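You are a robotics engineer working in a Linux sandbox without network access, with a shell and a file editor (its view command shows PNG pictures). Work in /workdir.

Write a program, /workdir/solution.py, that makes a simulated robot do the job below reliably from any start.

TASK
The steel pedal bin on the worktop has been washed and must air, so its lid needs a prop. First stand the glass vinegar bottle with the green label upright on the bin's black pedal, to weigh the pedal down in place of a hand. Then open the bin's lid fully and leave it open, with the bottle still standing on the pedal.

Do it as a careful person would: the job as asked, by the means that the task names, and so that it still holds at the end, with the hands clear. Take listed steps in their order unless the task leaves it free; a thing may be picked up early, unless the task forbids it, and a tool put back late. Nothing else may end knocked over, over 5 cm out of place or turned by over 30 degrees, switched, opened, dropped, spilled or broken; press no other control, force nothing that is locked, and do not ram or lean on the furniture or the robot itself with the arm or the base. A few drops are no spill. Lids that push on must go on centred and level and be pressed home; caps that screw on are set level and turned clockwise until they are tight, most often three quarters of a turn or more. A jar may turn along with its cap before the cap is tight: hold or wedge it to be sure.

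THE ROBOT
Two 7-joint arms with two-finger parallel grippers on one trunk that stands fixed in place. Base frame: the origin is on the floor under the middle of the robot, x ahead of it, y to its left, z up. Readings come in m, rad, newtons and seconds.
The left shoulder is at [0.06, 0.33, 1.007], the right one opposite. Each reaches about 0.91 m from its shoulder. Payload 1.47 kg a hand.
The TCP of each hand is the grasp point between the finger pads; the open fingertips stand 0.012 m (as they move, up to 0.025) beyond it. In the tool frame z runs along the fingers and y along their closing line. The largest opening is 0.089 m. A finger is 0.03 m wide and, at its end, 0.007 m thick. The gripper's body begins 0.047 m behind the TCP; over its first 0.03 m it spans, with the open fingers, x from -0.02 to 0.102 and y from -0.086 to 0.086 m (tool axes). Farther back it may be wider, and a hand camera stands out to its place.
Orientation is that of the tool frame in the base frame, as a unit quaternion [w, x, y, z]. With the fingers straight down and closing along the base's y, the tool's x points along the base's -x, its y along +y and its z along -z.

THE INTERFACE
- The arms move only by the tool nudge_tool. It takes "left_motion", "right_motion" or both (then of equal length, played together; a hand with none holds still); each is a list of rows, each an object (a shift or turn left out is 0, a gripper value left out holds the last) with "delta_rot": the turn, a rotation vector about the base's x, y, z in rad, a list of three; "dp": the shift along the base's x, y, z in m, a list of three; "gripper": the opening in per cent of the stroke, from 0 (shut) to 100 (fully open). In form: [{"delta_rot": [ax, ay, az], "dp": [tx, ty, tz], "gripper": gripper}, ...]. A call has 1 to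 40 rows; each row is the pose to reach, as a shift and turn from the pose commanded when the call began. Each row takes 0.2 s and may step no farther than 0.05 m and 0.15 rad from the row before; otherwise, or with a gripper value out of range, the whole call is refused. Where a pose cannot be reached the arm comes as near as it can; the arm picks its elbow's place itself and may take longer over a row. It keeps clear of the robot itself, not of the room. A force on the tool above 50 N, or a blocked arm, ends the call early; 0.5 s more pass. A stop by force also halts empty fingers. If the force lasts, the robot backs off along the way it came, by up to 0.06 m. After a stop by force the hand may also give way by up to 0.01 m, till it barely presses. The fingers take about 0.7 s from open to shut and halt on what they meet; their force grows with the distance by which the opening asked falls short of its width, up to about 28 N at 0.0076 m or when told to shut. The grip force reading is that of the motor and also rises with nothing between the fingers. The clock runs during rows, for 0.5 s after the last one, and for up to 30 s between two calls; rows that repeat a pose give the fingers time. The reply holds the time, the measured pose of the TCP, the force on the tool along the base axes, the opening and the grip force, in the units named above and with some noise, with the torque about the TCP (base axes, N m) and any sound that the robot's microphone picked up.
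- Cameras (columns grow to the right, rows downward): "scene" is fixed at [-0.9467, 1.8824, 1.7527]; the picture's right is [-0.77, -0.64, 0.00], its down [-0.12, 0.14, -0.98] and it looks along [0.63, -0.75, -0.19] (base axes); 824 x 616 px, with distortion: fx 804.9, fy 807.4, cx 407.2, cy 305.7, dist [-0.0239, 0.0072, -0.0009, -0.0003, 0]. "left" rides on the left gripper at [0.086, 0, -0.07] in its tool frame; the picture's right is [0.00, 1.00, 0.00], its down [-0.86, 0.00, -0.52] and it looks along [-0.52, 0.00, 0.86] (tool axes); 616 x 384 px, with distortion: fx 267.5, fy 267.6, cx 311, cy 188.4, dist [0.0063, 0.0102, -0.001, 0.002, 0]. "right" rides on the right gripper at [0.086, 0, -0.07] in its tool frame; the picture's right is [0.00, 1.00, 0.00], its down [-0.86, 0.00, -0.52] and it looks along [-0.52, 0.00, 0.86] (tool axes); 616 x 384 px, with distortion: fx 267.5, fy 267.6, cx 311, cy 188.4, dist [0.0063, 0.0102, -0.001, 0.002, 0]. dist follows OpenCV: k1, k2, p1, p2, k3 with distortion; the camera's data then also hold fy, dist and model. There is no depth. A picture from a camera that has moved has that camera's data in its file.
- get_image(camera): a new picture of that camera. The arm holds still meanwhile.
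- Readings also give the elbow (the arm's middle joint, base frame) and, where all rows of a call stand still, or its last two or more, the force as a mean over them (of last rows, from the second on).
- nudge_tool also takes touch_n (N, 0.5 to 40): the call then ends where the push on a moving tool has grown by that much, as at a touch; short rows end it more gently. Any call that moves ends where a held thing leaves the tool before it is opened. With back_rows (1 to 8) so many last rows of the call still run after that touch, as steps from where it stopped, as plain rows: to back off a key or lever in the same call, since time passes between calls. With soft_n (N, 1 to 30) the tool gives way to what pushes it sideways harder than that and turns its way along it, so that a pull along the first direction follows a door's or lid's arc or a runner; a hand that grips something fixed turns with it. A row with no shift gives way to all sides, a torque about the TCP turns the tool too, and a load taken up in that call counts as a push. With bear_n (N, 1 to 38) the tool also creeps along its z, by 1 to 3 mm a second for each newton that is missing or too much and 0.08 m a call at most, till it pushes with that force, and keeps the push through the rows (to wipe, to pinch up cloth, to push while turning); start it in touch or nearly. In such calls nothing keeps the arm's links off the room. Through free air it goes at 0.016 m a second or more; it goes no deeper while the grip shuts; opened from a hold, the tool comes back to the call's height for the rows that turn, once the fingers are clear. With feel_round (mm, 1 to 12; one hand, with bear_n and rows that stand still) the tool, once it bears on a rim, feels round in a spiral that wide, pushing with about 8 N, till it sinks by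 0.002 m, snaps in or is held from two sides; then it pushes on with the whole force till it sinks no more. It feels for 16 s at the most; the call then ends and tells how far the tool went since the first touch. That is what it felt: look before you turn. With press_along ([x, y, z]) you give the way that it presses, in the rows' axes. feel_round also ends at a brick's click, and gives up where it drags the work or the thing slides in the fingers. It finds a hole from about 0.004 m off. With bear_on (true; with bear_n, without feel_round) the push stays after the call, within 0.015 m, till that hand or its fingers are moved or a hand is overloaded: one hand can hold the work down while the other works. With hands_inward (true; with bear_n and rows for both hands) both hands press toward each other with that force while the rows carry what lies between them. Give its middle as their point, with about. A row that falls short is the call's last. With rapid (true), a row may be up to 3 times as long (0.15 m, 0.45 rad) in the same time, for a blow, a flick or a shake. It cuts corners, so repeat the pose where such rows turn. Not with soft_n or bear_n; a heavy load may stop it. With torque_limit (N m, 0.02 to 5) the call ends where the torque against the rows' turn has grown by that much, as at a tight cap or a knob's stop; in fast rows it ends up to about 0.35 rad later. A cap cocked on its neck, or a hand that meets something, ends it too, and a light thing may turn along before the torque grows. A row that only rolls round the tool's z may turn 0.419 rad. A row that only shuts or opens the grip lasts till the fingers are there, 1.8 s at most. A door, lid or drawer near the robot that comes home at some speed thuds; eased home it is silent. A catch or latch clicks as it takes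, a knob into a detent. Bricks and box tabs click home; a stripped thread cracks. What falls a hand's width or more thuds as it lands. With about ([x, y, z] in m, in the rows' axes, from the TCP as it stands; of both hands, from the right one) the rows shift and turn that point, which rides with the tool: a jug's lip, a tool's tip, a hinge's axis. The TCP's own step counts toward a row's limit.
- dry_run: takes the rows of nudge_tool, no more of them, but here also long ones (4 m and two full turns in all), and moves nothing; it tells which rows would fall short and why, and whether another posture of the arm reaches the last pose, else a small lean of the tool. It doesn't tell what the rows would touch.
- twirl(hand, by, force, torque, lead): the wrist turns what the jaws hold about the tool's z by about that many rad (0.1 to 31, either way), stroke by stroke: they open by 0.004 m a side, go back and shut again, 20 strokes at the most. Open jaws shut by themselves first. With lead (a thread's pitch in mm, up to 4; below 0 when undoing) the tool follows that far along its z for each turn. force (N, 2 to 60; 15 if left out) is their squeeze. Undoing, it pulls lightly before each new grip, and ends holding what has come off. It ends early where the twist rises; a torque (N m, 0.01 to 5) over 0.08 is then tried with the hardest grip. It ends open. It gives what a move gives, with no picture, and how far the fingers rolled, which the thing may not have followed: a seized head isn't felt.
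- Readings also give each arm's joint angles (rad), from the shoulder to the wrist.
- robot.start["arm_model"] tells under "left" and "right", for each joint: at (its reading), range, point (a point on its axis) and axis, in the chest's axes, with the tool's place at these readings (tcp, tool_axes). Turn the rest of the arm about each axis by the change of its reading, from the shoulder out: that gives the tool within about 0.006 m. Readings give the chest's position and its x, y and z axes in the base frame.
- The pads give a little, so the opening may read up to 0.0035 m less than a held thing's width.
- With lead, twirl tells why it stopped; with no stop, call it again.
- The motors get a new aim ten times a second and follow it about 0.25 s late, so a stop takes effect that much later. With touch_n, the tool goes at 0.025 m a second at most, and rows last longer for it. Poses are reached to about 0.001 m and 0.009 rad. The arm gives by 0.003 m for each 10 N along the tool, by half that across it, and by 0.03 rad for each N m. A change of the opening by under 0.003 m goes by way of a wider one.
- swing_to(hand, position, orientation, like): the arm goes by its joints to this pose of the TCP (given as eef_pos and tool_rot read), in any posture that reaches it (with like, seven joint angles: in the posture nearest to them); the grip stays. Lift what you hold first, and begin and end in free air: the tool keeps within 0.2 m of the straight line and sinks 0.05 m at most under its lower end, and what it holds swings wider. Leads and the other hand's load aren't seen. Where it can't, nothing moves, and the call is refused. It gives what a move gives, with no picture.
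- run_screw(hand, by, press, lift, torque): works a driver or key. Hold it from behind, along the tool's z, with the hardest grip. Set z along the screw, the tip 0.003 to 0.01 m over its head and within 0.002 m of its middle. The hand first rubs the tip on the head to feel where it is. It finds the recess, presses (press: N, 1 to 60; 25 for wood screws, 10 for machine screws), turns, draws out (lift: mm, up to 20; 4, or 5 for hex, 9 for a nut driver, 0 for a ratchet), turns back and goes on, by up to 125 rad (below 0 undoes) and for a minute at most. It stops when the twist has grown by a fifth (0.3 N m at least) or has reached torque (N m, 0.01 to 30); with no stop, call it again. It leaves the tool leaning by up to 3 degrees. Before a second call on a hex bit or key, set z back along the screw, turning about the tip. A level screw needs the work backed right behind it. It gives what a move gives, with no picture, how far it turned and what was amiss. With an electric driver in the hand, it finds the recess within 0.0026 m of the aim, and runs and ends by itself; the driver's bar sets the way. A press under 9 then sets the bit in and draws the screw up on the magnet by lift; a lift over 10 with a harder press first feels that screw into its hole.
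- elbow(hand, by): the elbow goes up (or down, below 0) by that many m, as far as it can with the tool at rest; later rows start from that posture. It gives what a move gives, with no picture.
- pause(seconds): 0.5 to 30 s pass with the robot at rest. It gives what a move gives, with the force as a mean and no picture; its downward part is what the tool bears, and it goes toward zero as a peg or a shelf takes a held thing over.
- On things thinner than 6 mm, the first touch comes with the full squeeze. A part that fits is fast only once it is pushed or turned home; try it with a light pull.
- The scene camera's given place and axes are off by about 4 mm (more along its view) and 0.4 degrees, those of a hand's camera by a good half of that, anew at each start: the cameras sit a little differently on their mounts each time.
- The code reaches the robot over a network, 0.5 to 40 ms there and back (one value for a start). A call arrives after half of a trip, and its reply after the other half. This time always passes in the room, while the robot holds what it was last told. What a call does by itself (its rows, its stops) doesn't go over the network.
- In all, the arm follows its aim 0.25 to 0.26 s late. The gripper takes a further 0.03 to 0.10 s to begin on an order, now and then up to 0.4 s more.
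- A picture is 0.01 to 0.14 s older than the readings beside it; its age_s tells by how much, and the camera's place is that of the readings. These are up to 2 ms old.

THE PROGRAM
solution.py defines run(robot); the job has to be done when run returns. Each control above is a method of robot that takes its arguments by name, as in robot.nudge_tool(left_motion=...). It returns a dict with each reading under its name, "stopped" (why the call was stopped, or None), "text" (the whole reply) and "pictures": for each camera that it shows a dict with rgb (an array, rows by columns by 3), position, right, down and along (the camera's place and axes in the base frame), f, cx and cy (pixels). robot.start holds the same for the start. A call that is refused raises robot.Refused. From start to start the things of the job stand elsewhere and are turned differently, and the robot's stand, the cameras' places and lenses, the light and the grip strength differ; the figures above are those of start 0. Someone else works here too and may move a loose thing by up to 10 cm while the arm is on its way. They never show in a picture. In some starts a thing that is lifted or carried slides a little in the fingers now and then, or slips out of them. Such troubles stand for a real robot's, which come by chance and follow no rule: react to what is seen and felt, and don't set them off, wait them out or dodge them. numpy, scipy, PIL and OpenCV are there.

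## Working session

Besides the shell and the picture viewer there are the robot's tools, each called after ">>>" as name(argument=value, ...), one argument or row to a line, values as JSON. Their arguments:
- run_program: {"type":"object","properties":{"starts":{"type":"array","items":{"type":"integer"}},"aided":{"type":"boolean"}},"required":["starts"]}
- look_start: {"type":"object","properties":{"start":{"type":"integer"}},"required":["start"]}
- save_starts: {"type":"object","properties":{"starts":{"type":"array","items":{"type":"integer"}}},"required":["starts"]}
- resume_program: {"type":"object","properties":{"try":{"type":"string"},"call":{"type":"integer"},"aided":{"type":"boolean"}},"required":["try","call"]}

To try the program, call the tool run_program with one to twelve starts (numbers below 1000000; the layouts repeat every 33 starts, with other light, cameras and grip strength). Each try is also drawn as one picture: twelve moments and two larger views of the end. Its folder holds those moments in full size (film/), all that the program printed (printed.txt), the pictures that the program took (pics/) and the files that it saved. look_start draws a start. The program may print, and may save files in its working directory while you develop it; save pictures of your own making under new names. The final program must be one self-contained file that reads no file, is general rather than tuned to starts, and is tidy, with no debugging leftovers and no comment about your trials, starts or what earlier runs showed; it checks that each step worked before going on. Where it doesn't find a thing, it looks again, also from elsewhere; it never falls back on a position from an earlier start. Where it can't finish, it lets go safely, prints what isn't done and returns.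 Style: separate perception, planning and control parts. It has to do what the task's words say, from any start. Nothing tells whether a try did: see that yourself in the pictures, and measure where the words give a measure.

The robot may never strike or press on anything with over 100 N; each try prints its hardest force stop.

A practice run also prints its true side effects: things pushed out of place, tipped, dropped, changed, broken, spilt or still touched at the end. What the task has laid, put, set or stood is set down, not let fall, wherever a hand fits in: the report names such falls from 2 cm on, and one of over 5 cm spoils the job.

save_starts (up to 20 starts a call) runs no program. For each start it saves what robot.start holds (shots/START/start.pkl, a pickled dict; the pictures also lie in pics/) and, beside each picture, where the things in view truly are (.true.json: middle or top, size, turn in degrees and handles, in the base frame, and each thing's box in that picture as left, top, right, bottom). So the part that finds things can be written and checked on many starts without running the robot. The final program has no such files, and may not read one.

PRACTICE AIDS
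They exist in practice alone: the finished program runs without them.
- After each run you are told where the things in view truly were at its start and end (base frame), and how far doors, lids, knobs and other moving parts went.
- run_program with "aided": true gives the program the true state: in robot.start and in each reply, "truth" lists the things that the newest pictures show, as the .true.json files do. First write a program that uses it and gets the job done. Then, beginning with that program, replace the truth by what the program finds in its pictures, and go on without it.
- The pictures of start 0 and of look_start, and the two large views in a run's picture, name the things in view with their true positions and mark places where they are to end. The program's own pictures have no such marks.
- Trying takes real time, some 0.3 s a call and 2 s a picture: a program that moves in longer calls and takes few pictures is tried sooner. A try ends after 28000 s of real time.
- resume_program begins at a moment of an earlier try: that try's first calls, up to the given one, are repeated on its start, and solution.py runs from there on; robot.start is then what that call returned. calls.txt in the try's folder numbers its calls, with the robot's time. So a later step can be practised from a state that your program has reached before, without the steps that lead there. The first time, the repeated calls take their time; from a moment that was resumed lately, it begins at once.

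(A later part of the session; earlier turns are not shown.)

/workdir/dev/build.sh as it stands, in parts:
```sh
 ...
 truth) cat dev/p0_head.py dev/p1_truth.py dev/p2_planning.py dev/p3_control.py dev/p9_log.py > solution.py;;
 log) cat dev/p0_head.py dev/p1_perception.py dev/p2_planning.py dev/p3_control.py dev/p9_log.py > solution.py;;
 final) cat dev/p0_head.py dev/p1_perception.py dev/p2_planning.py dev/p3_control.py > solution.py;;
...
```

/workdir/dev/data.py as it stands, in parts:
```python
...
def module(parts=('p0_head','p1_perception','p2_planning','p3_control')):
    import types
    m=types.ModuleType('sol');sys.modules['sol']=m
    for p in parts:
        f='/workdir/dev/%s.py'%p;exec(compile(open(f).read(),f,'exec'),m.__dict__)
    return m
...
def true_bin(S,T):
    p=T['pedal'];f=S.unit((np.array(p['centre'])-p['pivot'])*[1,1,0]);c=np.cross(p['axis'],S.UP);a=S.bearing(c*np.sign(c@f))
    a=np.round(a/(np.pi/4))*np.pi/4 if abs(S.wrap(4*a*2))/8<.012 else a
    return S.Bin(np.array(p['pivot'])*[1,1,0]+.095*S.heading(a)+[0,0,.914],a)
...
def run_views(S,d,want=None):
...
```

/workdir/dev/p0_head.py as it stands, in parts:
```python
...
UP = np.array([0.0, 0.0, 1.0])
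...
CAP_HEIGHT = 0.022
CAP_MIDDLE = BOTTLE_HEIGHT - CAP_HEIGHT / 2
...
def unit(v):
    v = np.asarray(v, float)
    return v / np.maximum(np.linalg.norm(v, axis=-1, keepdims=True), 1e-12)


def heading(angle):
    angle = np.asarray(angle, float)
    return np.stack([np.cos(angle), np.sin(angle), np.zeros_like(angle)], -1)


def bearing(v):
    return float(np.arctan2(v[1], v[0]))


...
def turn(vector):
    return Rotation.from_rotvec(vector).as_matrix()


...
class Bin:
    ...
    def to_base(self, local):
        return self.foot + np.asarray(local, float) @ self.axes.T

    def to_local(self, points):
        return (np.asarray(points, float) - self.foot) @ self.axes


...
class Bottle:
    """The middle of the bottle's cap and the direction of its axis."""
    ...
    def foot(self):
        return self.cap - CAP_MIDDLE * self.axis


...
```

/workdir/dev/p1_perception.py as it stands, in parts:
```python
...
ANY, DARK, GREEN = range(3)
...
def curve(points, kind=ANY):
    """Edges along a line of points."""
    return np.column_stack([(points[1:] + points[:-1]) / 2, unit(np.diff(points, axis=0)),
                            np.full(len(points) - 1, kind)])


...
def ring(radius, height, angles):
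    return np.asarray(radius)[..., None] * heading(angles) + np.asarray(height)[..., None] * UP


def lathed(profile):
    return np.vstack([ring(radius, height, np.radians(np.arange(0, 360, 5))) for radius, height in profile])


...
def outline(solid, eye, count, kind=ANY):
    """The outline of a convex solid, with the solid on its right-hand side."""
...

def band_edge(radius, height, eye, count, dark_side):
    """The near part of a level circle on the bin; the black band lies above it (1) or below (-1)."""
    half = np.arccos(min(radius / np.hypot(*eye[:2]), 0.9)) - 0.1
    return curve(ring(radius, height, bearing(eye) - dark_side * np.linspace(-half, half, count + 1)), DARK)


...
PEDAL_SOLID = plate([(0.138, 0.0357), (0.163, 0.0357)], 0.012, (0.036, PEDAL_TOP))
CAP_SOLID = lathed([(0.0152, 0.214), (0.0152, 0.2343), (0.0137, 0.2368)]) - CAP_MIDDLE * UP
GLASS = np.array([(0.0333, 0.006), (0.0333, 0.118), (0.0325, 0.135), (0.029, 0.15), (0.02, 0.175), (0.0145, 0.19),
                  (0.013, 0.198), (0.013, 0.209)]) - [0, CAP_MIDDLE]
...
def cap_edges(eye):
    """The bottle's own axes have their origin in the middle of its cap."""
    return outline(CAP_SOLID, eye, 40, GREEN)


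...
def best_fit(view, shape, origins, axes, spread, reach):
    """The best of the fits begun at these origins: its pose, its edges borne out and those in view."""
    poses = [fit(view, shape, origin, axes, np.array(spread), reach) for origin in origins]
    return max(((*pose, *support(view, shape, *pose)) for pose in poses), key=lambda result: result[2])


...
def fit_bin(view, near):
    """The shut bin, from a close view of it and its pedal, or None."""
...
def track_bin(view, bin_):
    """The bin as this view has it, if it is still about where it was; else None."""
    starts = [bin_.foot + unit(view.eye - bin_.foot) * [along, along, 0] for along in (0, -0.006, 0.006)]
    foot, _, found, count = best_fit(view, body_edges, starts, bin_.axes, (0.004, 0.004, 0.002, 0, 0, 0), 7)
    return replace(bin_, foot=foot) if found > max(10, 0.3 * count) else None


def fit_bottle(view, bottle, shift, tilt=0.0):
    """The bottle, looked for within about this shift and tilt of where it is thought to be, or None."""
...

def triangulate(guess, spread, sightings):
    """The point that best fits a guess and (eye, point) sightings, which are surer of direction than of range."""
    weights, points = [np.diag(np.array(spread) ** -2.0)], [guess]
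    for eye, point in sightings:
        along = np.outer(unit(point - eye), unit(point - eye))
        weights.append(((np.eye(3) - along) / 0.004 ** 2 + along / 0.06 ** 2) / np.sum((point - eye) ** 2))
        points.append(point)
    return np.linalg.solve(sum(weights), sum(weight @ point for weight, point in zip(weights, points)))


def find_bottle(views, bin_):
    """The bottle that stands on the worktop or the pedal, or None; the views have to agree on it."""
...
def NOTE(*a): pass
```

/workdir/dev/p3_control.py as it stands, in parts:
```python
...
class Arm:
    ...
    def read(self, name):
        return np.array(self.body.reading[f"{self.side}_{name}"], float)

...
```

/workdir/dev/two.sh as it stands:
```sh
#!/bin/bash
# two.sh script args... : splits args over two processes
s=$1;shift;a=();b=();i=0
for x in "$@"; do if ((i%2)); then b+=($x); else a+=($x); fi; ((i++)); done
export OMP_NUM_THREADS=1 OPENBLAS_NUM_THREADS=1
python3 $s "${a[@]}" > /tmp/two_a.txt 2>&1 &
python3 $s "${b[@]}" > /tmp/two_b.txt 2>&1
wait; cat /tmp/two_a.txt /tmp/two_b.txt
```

View /tmp/a.png

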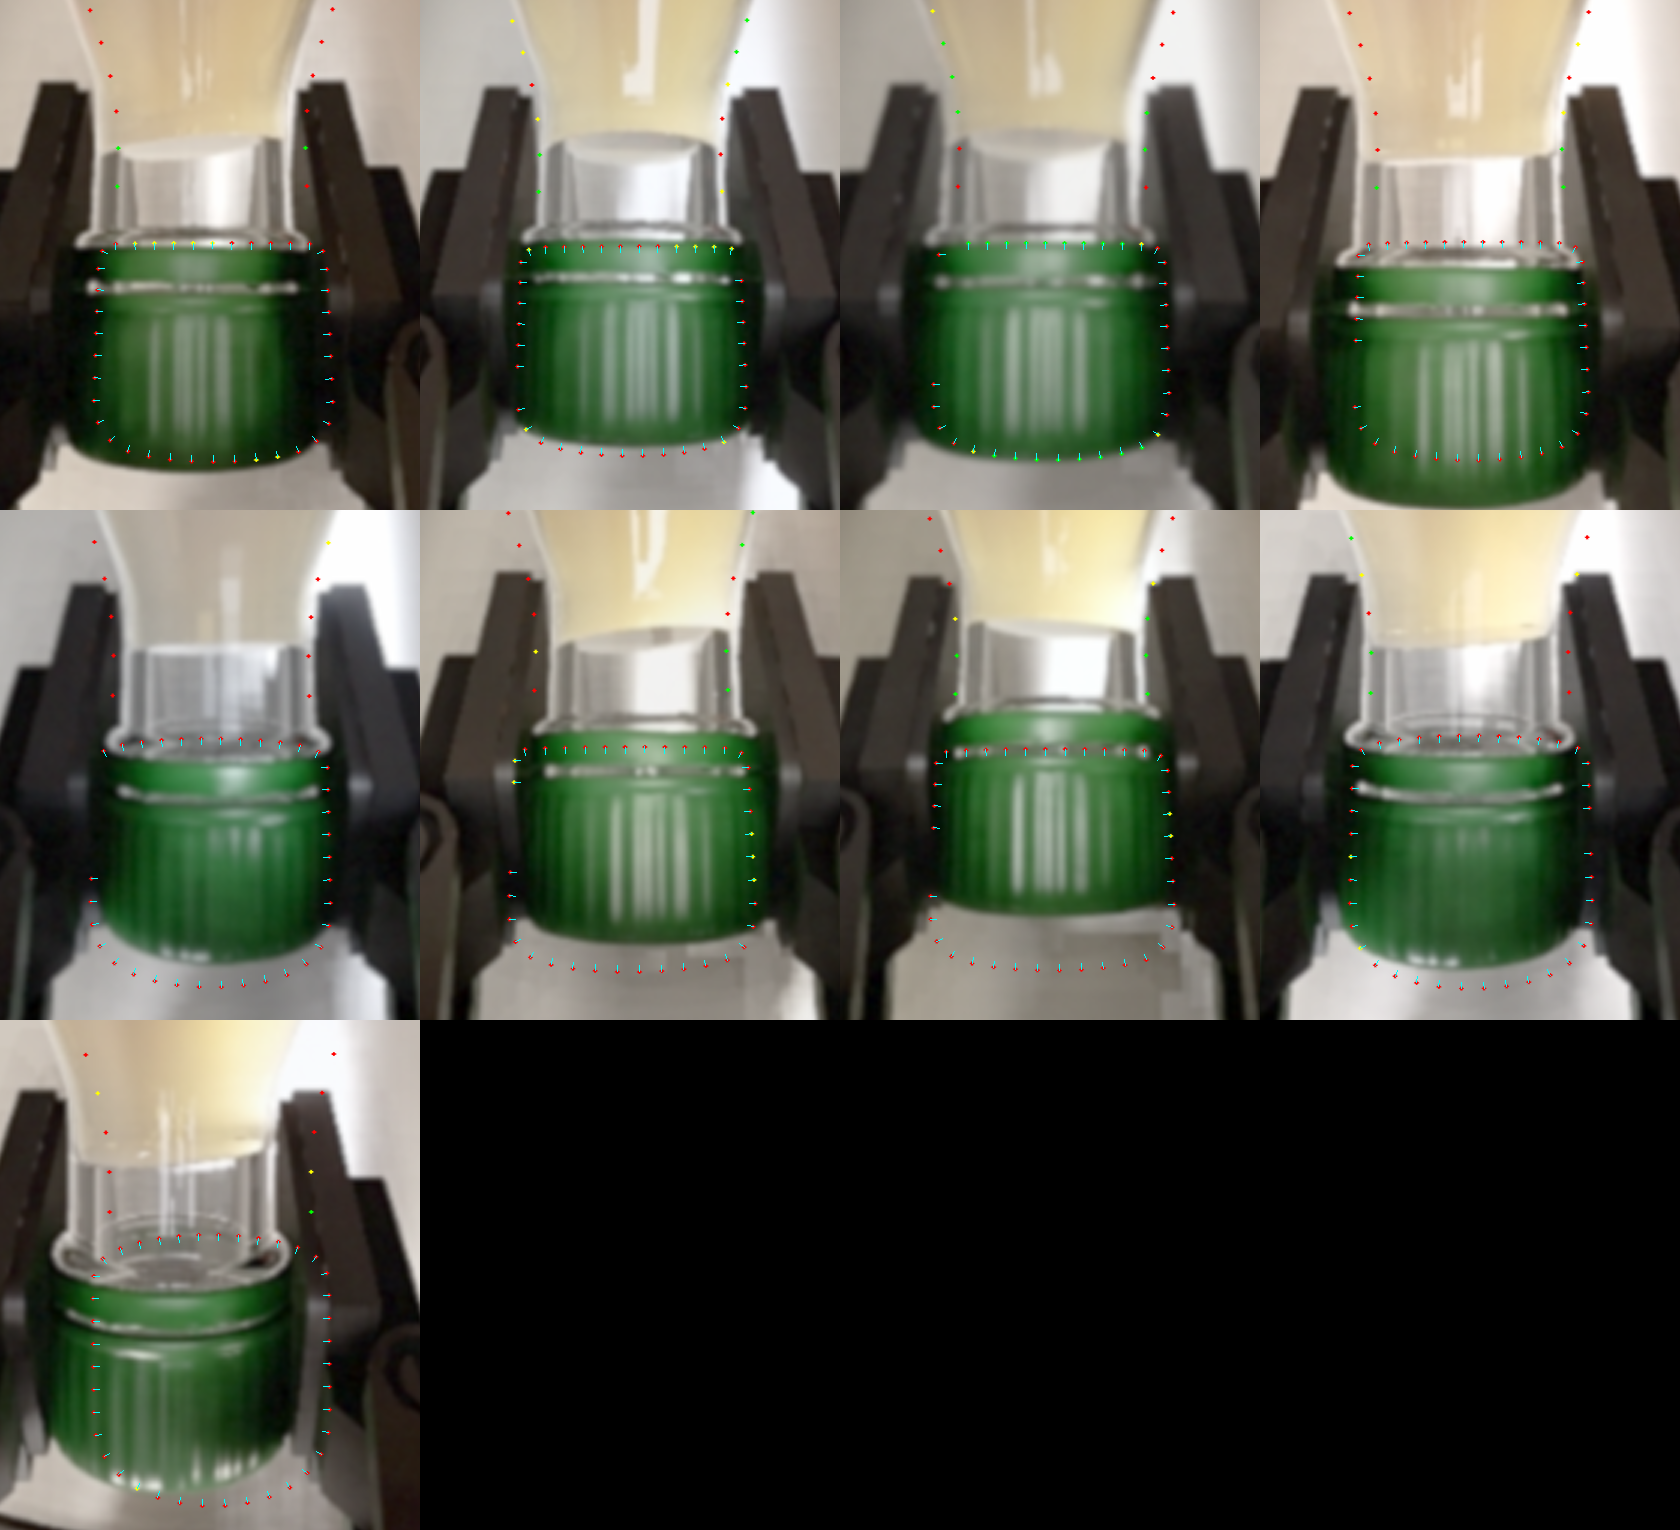

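```bash
cd /workdir/dev; python3 - <<'EOF'
s=open('p1_perception.py').read()
s=s.replace('''def band_edge(radius, height, eye, count, dark_side):
    """The near part of a level circle on the bin; the black band lies above it (1) or below (-1)."""
    half = np.arccos(min(radius / np.hypot(*eye[:2]), 0.9)) - 0.1
    return curve(ring(radius, height, bearing(eye) - dark_side * np.linspace(-half, half, count + 1)), DARK)
''','''def band_edge(radius, height, eye, count, band_side, kind=DARK):
    """The near part of a level circle, with a dark or green band above it (1) or below (-1)."""
    half = np.arccos(min(radius / np.hypot(*eye[:2]), 0.9)) - 0.1
    return curve(ring(radius, height, bearing(eye) - band_side * np.linspace(-half, half, count + 1)), kind)
''')
s=s.replace('''CAP_SOLID = lathed([(0.0152, 0.214), (0.0152, 0.2343), (0.0137, 0.2368)]) - CAP_MIDDLE * UP
''','''CAP_RIM = (0.0152, -CAP_HEIGHT / 2)
CAP_SOLID = lathed([CAP_RIM, (0.0152, 0.0093), (0.0137, 0.0118)])
''')
s=s.replace('''    return outline(CAP_SOLID, eye, 40, GREEN)
''','''    edges = outline(CAP_SOLID, eye, 40, GREEN)
    return np.vstack([edges[edges[:, 2] > CAP_RIM[1] + 0.0005], band_edge(*CAP_RIM, eye, 12, 1, GREEN)])


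def held_cap_edges(eye):
    """The cap's two ends; its sides are lost in the shade of the fingers."""
    edges = cap_edges(eye)
    return edges[np.abs(edges[:, 5]) < 0.3]
''')
s=s.replace('''def triangulate(guess''','''def fit_held_bottle(view, bottle):
    """The bottle in the fingers, where it may have slid along its axis, or None."""
    starts = bottle.cap + np.outer(np.arange(-0.018, 0.007, 0.003), bottle.axis)
    cap, _, found, count = best_fit(view, held_cap_edges, starts, turn(np.cross(UP, bottle.axis)),
                                    (0.002, 0.002, 0.003, 0, 0, 0), 6)
    NOTE('held %.0f/%d'%(found,count))
    return replace(bottle, cap=cap) if found > max(8, 0.45 * count) else None


def triangulate(guess''')
open('p1_perception.py','w').write(s)
EOF
cat > t_held2.py <<'EOF'
import sys,time;sys.path.insert(0,'/workdir/dev')
from data import *
np.set_printoptions(precision=1,suppress=True,linewidth=250,sign=' ')
S=module();rng=np.random.default_rng(0);N=[];S.NOTE=lambda *a:N.append(' '.join(map(str,a)))
for d in sys.argv[1:]:
    b,f,V=run_views(S,d,lambda s,k:s!='first' and k<11);B=None;bo=None;sights=[];out=[d[-7:]];held=None;lidv=[];N.clear()
    if len(V)<11: continue
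    for v in V:
        w=v['view'];K=v['known'];TB=true_bin(S,K);st=v['step']
        c=np.array(K['condiment bottle']['centre'])
        cap=np.array(K.get('lid',{'centre':c+[0,0,.1]})['centre']);ax=S.unit(cap-c) if K['condiment bottle']['tilt'] else S.UP;cap=c+.109*ax
        eb=lambda X:None if X is None else TB.to_local(X.foot)*1000
        eo=lambda p:(p-cap)@TB.axes*1000
        if v['k']==0: continue
        if v['k']==1:
            B=S.fit_bin(w,TB.foot+rng.normal(0,.03,3)) or TB
            bo=S.find_bottle([V[0]['view'],w],B);out+=['bin',eb(B),'find',bo and eo(bo.cap)];bo=bo or S.Bottle(cap)
        elif st.endswith('pick'):
            X=S.fit_bottle(w,bo,.005)
            if X is None: out+=['NOCAP',N[-1]];continue
            sights.append((w.eye,X.cap));bo=S.Bottle(S.triangulate(bo.cap*[1,1,0]+[0,0,B.foot[2]+.225],(.02,.02,.003),sights))
            if v['k']==4: out+=['tri',eo(bo.cap),'\n     held']
        elif st.endswith('check'):
            p,R=v['pose']
            if held is None: held=(bo.cap-p)@R;up=S.UP@R
            X=S.fit_held_bottle(w,S.Bottle(p+R@held+(.008*S.UP if v['k']==8 else 0),R@up))
            if X is None: out+=['NOHELD',N[-1]];continue
            fw=S.heading(S.bearing(R[:,2]));dd=X.cap-p-R@held
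            out+=[N[-1][5:],np.array([dd@fw,dd@R[:,1],dd[2]])*1000]
            if v['k']>=7:
                B2=S.track_bin(w,B);lidv+=['k%d'%v['k'],B2 and eo(X.cap)-eb(B2),B2 and (eo(p+R@held)-eb(B2))[:1]]
        elif st=='weigh_pedal':
            X=S.fit_bottle(w,S.Bottle(B.to_base([.1525,.016,.044+.225])),.006);B2=S.track_bin(w,B)
            lidv+=['| stood',X and B2 and (eo(X.cap)-eb(B2))]
    print(*out,'\n     rel',*lidv)
EOF
time ./two.sh t_held2.py ../runs/01[23]*
```

```text
start11 bin [ 0.  0.  0.] find [-7.2  4.3 -4.1] tri [ 0.2  2.4  0.5] 
     held 13/22 [ 3.1  0.1  0.2] 13/22 [ 2.8  0.2  0. ] 14/23 [ 2.6 -0.1  0.1] 14/22 [ 2.9 -0.4  0.2] 13/24 [ 2.4 -0.2  0.3] 
     rel k7 [-2.6  0.9 -0.3] [-0.] k8 [-3.5 -1.4  1.7] [-0.6] k9 [-2.8 -0.4  0.8] [-0.4] | stood [-1.5 -0.2 -0.1]
_start2 bin [-3.5  0.  -2.2] find [-4.1  1.7 -4.3] tri [-3.5 -0.7 -0.6] 
     held 15/22 [ 2.3  0.1  0.1] 16/22 [ 2.   0.3  0.1] 16/22 [ 2.1  0.3 -0.1] 17/22 [ 2.2  0.4 -0.1] 17/22 [ 2.2  0.5 -0.1] 
     rel k7 [ 2.7  3.5  1.6] [ 4.8] k8 [-0.3  1.4 -1.2] [ 1.9] k9 [-2.5 -0.8  2.7] [-0.3] | stood [ 1.1 -0.1  0.5]
_start4 bin [-0.8  3.5  0. ] find [-2.6  4.2 -0.8] tri [-1.1  2.2  0.9] 
     held 14/22 [ 2.9 -0.9  0.4] 14/22 [ 2.8 -1.  -0. ] 17/23 [ 2.3 -0.9 -0. ] 16/23 [ 2.2 -0.9  0.2] 16/23 [ 2.1 -0.9 -0. ] 
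     rel k7 [ 1.6  2.4 -1. ] [ 3.8] k8 [-2.4 -0.4  0.1] [-0.3] k9 [-2.1 -0.7  0.4] [ 0.] | stood [-0.6 -0.4 -0.1]
_start8 bin [ 5.3 -0.4  5. ] find [-0.9  5.8 -0. ] tri [ 5.  -3.   3.4] 
     held 14/21 [ 2.3 -0.6  0.4] 14/21 [ 2.2 -0.3  0.5] 16/22 [ 2.3  0.1  0. ] 15/20 [ 2.9 -0.3  0.3] 16/21 [ 2.3 -0.2  0.5] 
     rel k7 [-0.6  1.4 -2.8] [ 1.7] k8 [-1.2  2.7 -0.3] [ 1.7] k9 [-2.2 -0.  -2.3] [ 0.] | stood [-0.4  0.5  0.5]
_start1 bin [-3.   1.8 -1.8] find [-1.9  4.4 -4.1] tri [-2.9  4.6 -0.7] 
     held 11/22 [ 0.1 -0.   0.5] 11/22 [ 0.1  0.3  0.2] 12/22 [ 0.1  0.   0.4] 13/22 [-0.5 -0.   0.3] 13/22 [-0.5  0.1  0.5] 
     rel k7 [-1.8  0.1  1.1] [-1.7] k8 [-2.2 -1.3  1.1] [-2.7] k9 [-0.7 -0.8  1.5] [-1.2] | stood [ 0.3  0.2  0.1]
start13 bin [-2.1 -1.3 -2.2] find [ 2.6 -3.6  1.5] tri [-3.9 -1.4 -1.5] 
     held 16/23 [ 1.8  0.3  0.3] 16/23 [ 1.6  0.4  0.1] 17/22 [ 1.7 -0.3  0.3] 16/22 [ 1.7 -0.2  0.4] 17/22 [ 1.4 -0.5  0.6] 
     rel k7 [ 0.2  2.1  0.9] [ 2.] k8 [-3.4 -1.1  0.6] [-1.7] k9 [-1.9 -0.5  1. ] [-0.5] | stood [ 0.7 -0.3  0.2]
start15 bin [-3.   0.6 -6.2] find [-6.1  3.9 -6.9] tri [-7.4  1.  -4.2] 
     held 16/22 [ 0.1  0.1  0.3] 16/22 [-0.2  0.   0.1] 17/21 [-0.6 -0.1 -0. ] 17/22 [-0.3  0.2 -0.3] 17/22 [-0.6  0.6 -0.3] 
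     rel k7 [ 0.9  0.8  2. ] [ 0.3] k8 [-5.  -3.2  3.3] [-5.3] k9 [-0.7 -0.7  2.2] [-1.3] | stood [ 1.1 -0.8  0.4]
start17 bin [ 1.5  2.3 -1.7] find [ 1.3  2.1 -1.8] tri [ 0.1  1.3 -0.6] 
     held 11/22 [ 2.3 -0.9  0.2] 12/22 [ 2.  -0.5 -0. ] 14/22 [ 1.1 -0.6 -0.1] 14/22 [ 1.1 -0.5 -0.2] 14/22 [ 0.5 -0.7 -0.4] 
     rel k7 [ 0.4 -0.2  0.6] [ 1.5] k8 [-4.5 -4.   3.2] [-3.4] k9 [-0.9 -0.5  0.2] [-0.5] | stood [-0.9 -0.6  0.7]
_start6 bin [ 4.8  3.5 -0.3] find [ 6.1  4.9 -1.7] tri [ 3.5  2.5 -2.3] 
     held 11/20 [ 0.7  0.   0.6] 11/20 [ 0.4 -0.   0.5] 13/20 [ 0.1  0.4  0.5] 13/20 [ 0.6  0.5  0.3] 14/20 [ 0.3  0.4 -0.1] 
     rel k7 [ 0.7 -0.5 -1.4] [ 0.8] k8 [ 0.8 -0.2 -0. ] [ 1.4] k9 [-0.2 -0.   0.6] [ 0.1] | stood [-1.4 -0.6  0.4]
start10 bin [-0.3  0.7 -2.8] find [-4.9  2.8 -4.3] tri [-5.4 -0.5 -3. ] 
     held 16/23 [-0.  -0.9  1.8] 15/23 [ 0.1 -0.7  1.7] 15/22 [-0.5 -0.5  1.3] 15/22 [-0.4 -0.8  1.1] 15/22 [-0.7 -0.6  1.4] 
     rel k7 [ 0.2  3.2  0.6] [-0.3] k8 [-1.6  0.1 -0.1] [-2.] k9 [-3.5 -1.   0.8] [-4.2] | stood [ 0.4 -0.7  0.2]
start12 bin [ 0.8  1.2 -1.3] find [-0.4  2.  -2.9] tri [-0.2  1.7 -0.9] 
     held 11/22 [ 1.3  0.2  0.3] 10/22 [ 1.4  0.3 -0.3] 13/22 [ 0.6 -0.2 -0.5] 14/22 [ 0.8 -0.2  0.2] 14/22 [ 1.1  0.1  0. ] 
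     rel k7 [ 0.  -0.1 -0.3] [ 0.6] k8 [-0.7 -0.3  0.9] [ 0.1] k9 [-0.4 -0.5  0.7] [ 0.7] | stood [ 1.3 -0.6  1.2]
_start3 bin [ 3.6 -1.9  4.2] find [ 4.1 -0.9  2.2] tri [ 5.5 -1.9  0.3] 
     held 13/23 [ 0.6  0.2  0. ] 13/23 [ 0.1  0.3 -0.8] 14/23 [ 0.3  0.3 -0.6] 14/23 [ 0.   0.5 -0.5] 15/23 [-0.6  0.5 -0.9] 
     rel k7 [ 1.3  0.1 -1. ] [ 1.6] k8 [ 3.8  3.7 -2.5] [ 3.8] k9 [ 2.1  0.2 -0.9] [ 1.5] | stood [-1.1  0.2  0.3]
_start5 bin [ 3.6 -4.8  3.3] find [ 4.  -8.4  1.6] tri [ 4.8 -3.5 -0.3] 
     held 13/24 [ 1.3 -0.5 -0.2] 13/24 [ 0.8 -0.4 -0.2] 14/23 [ 0.4 -0.1 -0.1] 14/23 [ 0.6 -0.4 -0.2] 14/23 [ 0.2 -0.4 -0.4] 
     rel k7 [ 0.8  3.1 -1.6] [ 1.1] k8 [ 4.1  5.9 -2.2] [ 4.7] k9 [ 1.2  1.5 -0.2] [ 1.3] | stood [-0.8  1.5  0.7]
_start9 bin [ 2.3 -0.8  1.9] find [ 0.6 -1.8  1. ] tri [ 1.8 -2.   0.4] 
     held 15/22 [ 1.7 -0.5  0. ] 14/22 [ 1.3 -0.6  0. ] 16/22 [ 1.4 -0.5  0.2] 16/22 [ 1.5 -1.3  0.1] 15/22 [ 1.2 -0.5  0.1] 
     rel k7 [-7.5 -6.2 -2. ] [-6.1] k8 [-4.1 -1.9  0.6] [-2.6] k9 [-2.  -1.2 -2.2] [-0.7] | stood [-1.2 -0.6 -0.6]
start10 bin [-0.2  0.7 -2.6] find [ 0.5 -0.5 -1. ] tri [-2.8 -0.7 -1.8] 
     held 16/23 [ 2.3 -0.6  0.4] 16/23 [ 2.3 -0.6  0.4] 15/22 [ 1.6 -0.8 -0.1] 16/22 [ 1.6 -0.6 -0.2] 16/22 [ 1.6 -0.2  0. ] 
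     rel k7 [-5.1 -2.4  0.2] [-3.5] k8 [-1.4  1.7 -1. ] [ 0.2] k9 [-1.7 -0.9  0.5] [-0.1] | stood [ 1.  -0.3  0.2]
start14 bin [ 2.5  0.5  1.1] find [-0.7  6.2 -2.3] tri [ 3.3 -0.4  0.2] 
     held NOHELD held 9/22 10/23 [ 1.2 -0.3 -0. ] 12/22 [ 0.6 -0.3 -0.2] 12/22 [ 0.9  0.   0.1] 13/21 [ 0.6 -0.1  0.4] 
     rel k7 [ 0.5  1.3 -2.2] [ 1.1] k8 [-0.7  0.7  0.7] [ 0.2] k9 [-0.3 -0.1 -1.5] [ 0.3] | stood [ 0.5  0.3  0.3]
start16 bin [-1.5  1.6  0.2] find [-1.7  1.  -0. ] tri [-2.   0.8  0.7] 
     held 12/23 [ 1.6  0.5  0.2] 13/22 [ 1.5  0.   0.3] 14/22 [ 1.6 -0.5  0.5] 16/23 [ 1.5 -0.7  0.4] 14/22 [ 1.2 -0.3  0.2] 
     rel k7 [-0.9  0.6  0.1] [ 0.7] k8 [-2.8  0.5 -0.1] [-1.3] k9 [-1.8 -1.   1.1] [-0.6] | stood [ 0.  -0.2  0.2]
start18 bin [ 2.2 -0.7 -1.7] find [ 2.  -0.1 -1.7] tri [-0.7  0.1 -1.8] 
     held 11/22 [-0.1 -0.8 -0.1] 10/22 [ 0.1 -0.5 -0.2] 10/22 [-0.3 -0.4 -0.4] 11/22 [ 0.  -0.7 -0.3] NOHELD held 10/22 
     rel k7 [-0.5  0.5  0.6] [-0.8] k8 [-0.9  0.6  0.8] [-0.9] | stood [-1.6 -0.3 -0. ]
_start7 bin [ 2.8 -0.2  2.3] find None tri [ 3.1  0.8  1.2] 
     held 11/22 [ 0.5  0.4 -0.1] 11/21 [ 0.3 -0.1 -0.1] 14/21 [ 0.1 -0.2  0.1] 14/21 [-0.3 -0.   0.1] 14/21 [-0.3  0.1 -0.1] 
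     rel k7 [-0.3  1.7 -1.7] [-0.1] k8 [-0.3 -0.3  0.1] [-0.6] k9 [-0.4 -0.7 -1.4] [-0.7] | stood [-0.3  0.6  0.5]
real	0m40.432s
user	1m11.154s
sys	0m4.893s
```

```bash
cd /workdir/dev; grep -h "STOP" ../runs/013_start1/log.txt | sed 's/.*STOP//' ; grep -n -i "touch\|changed" ../runs/013_start1/calls.txt | head -5 | cut -c1-400; cat t_glob.py; cp p3_control.py old_p3.py; cp p1_perception.py old_p1.py; cp p2_planning.py old_p2.py
```

```text
 stopped in row 29 (right hand): the force on the tool changed by as much as was asked; the
 stopped in row 20 (right hand): the force on the tool changed by as much as was asked; the
 stopped in row 39 (right hand): the force on the tool changed by as much as was asked; the
import sys,time;sys.path.insert(0,'/workdir/dev')
from data import *
S=module()
for n in map(int,sys.argv[1:]):
    t=time.process_time()
    b,f,T=shot(S,n);B=true_bin(S,T)
    P=S.grid(np.array([0,0,.914]),1.2,.01);d=np.min([np.linalg.norm((P-a.chain.shoulder)[:,:2],axis=1) for a in b.arms.values()],0)
    P=P[(d>.28)&(d<.85)&(P[:,0]>-.25)]
    M={k:S.evidence_map(v,S.shut_bin_edges,P) for k,v in f.items()};tot=sum(M.values())
    pk=S.peaks(P,tot,.08,2);near=np.linalg.norm(P-B.foot,axis=1)<.02
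    print(n,'err %.3f'%np.linalg.norm(P[pk[0]]-B.foot),'best %.0f second %.0f'%tuple(tot[pk]),{k:(round(m[near].max()),round(m[np.linalg.norm(P-B.foot,axis=1)>.08].max())) for k,m in M.items()},'t%.1f'%(time.process_time()-t))
```

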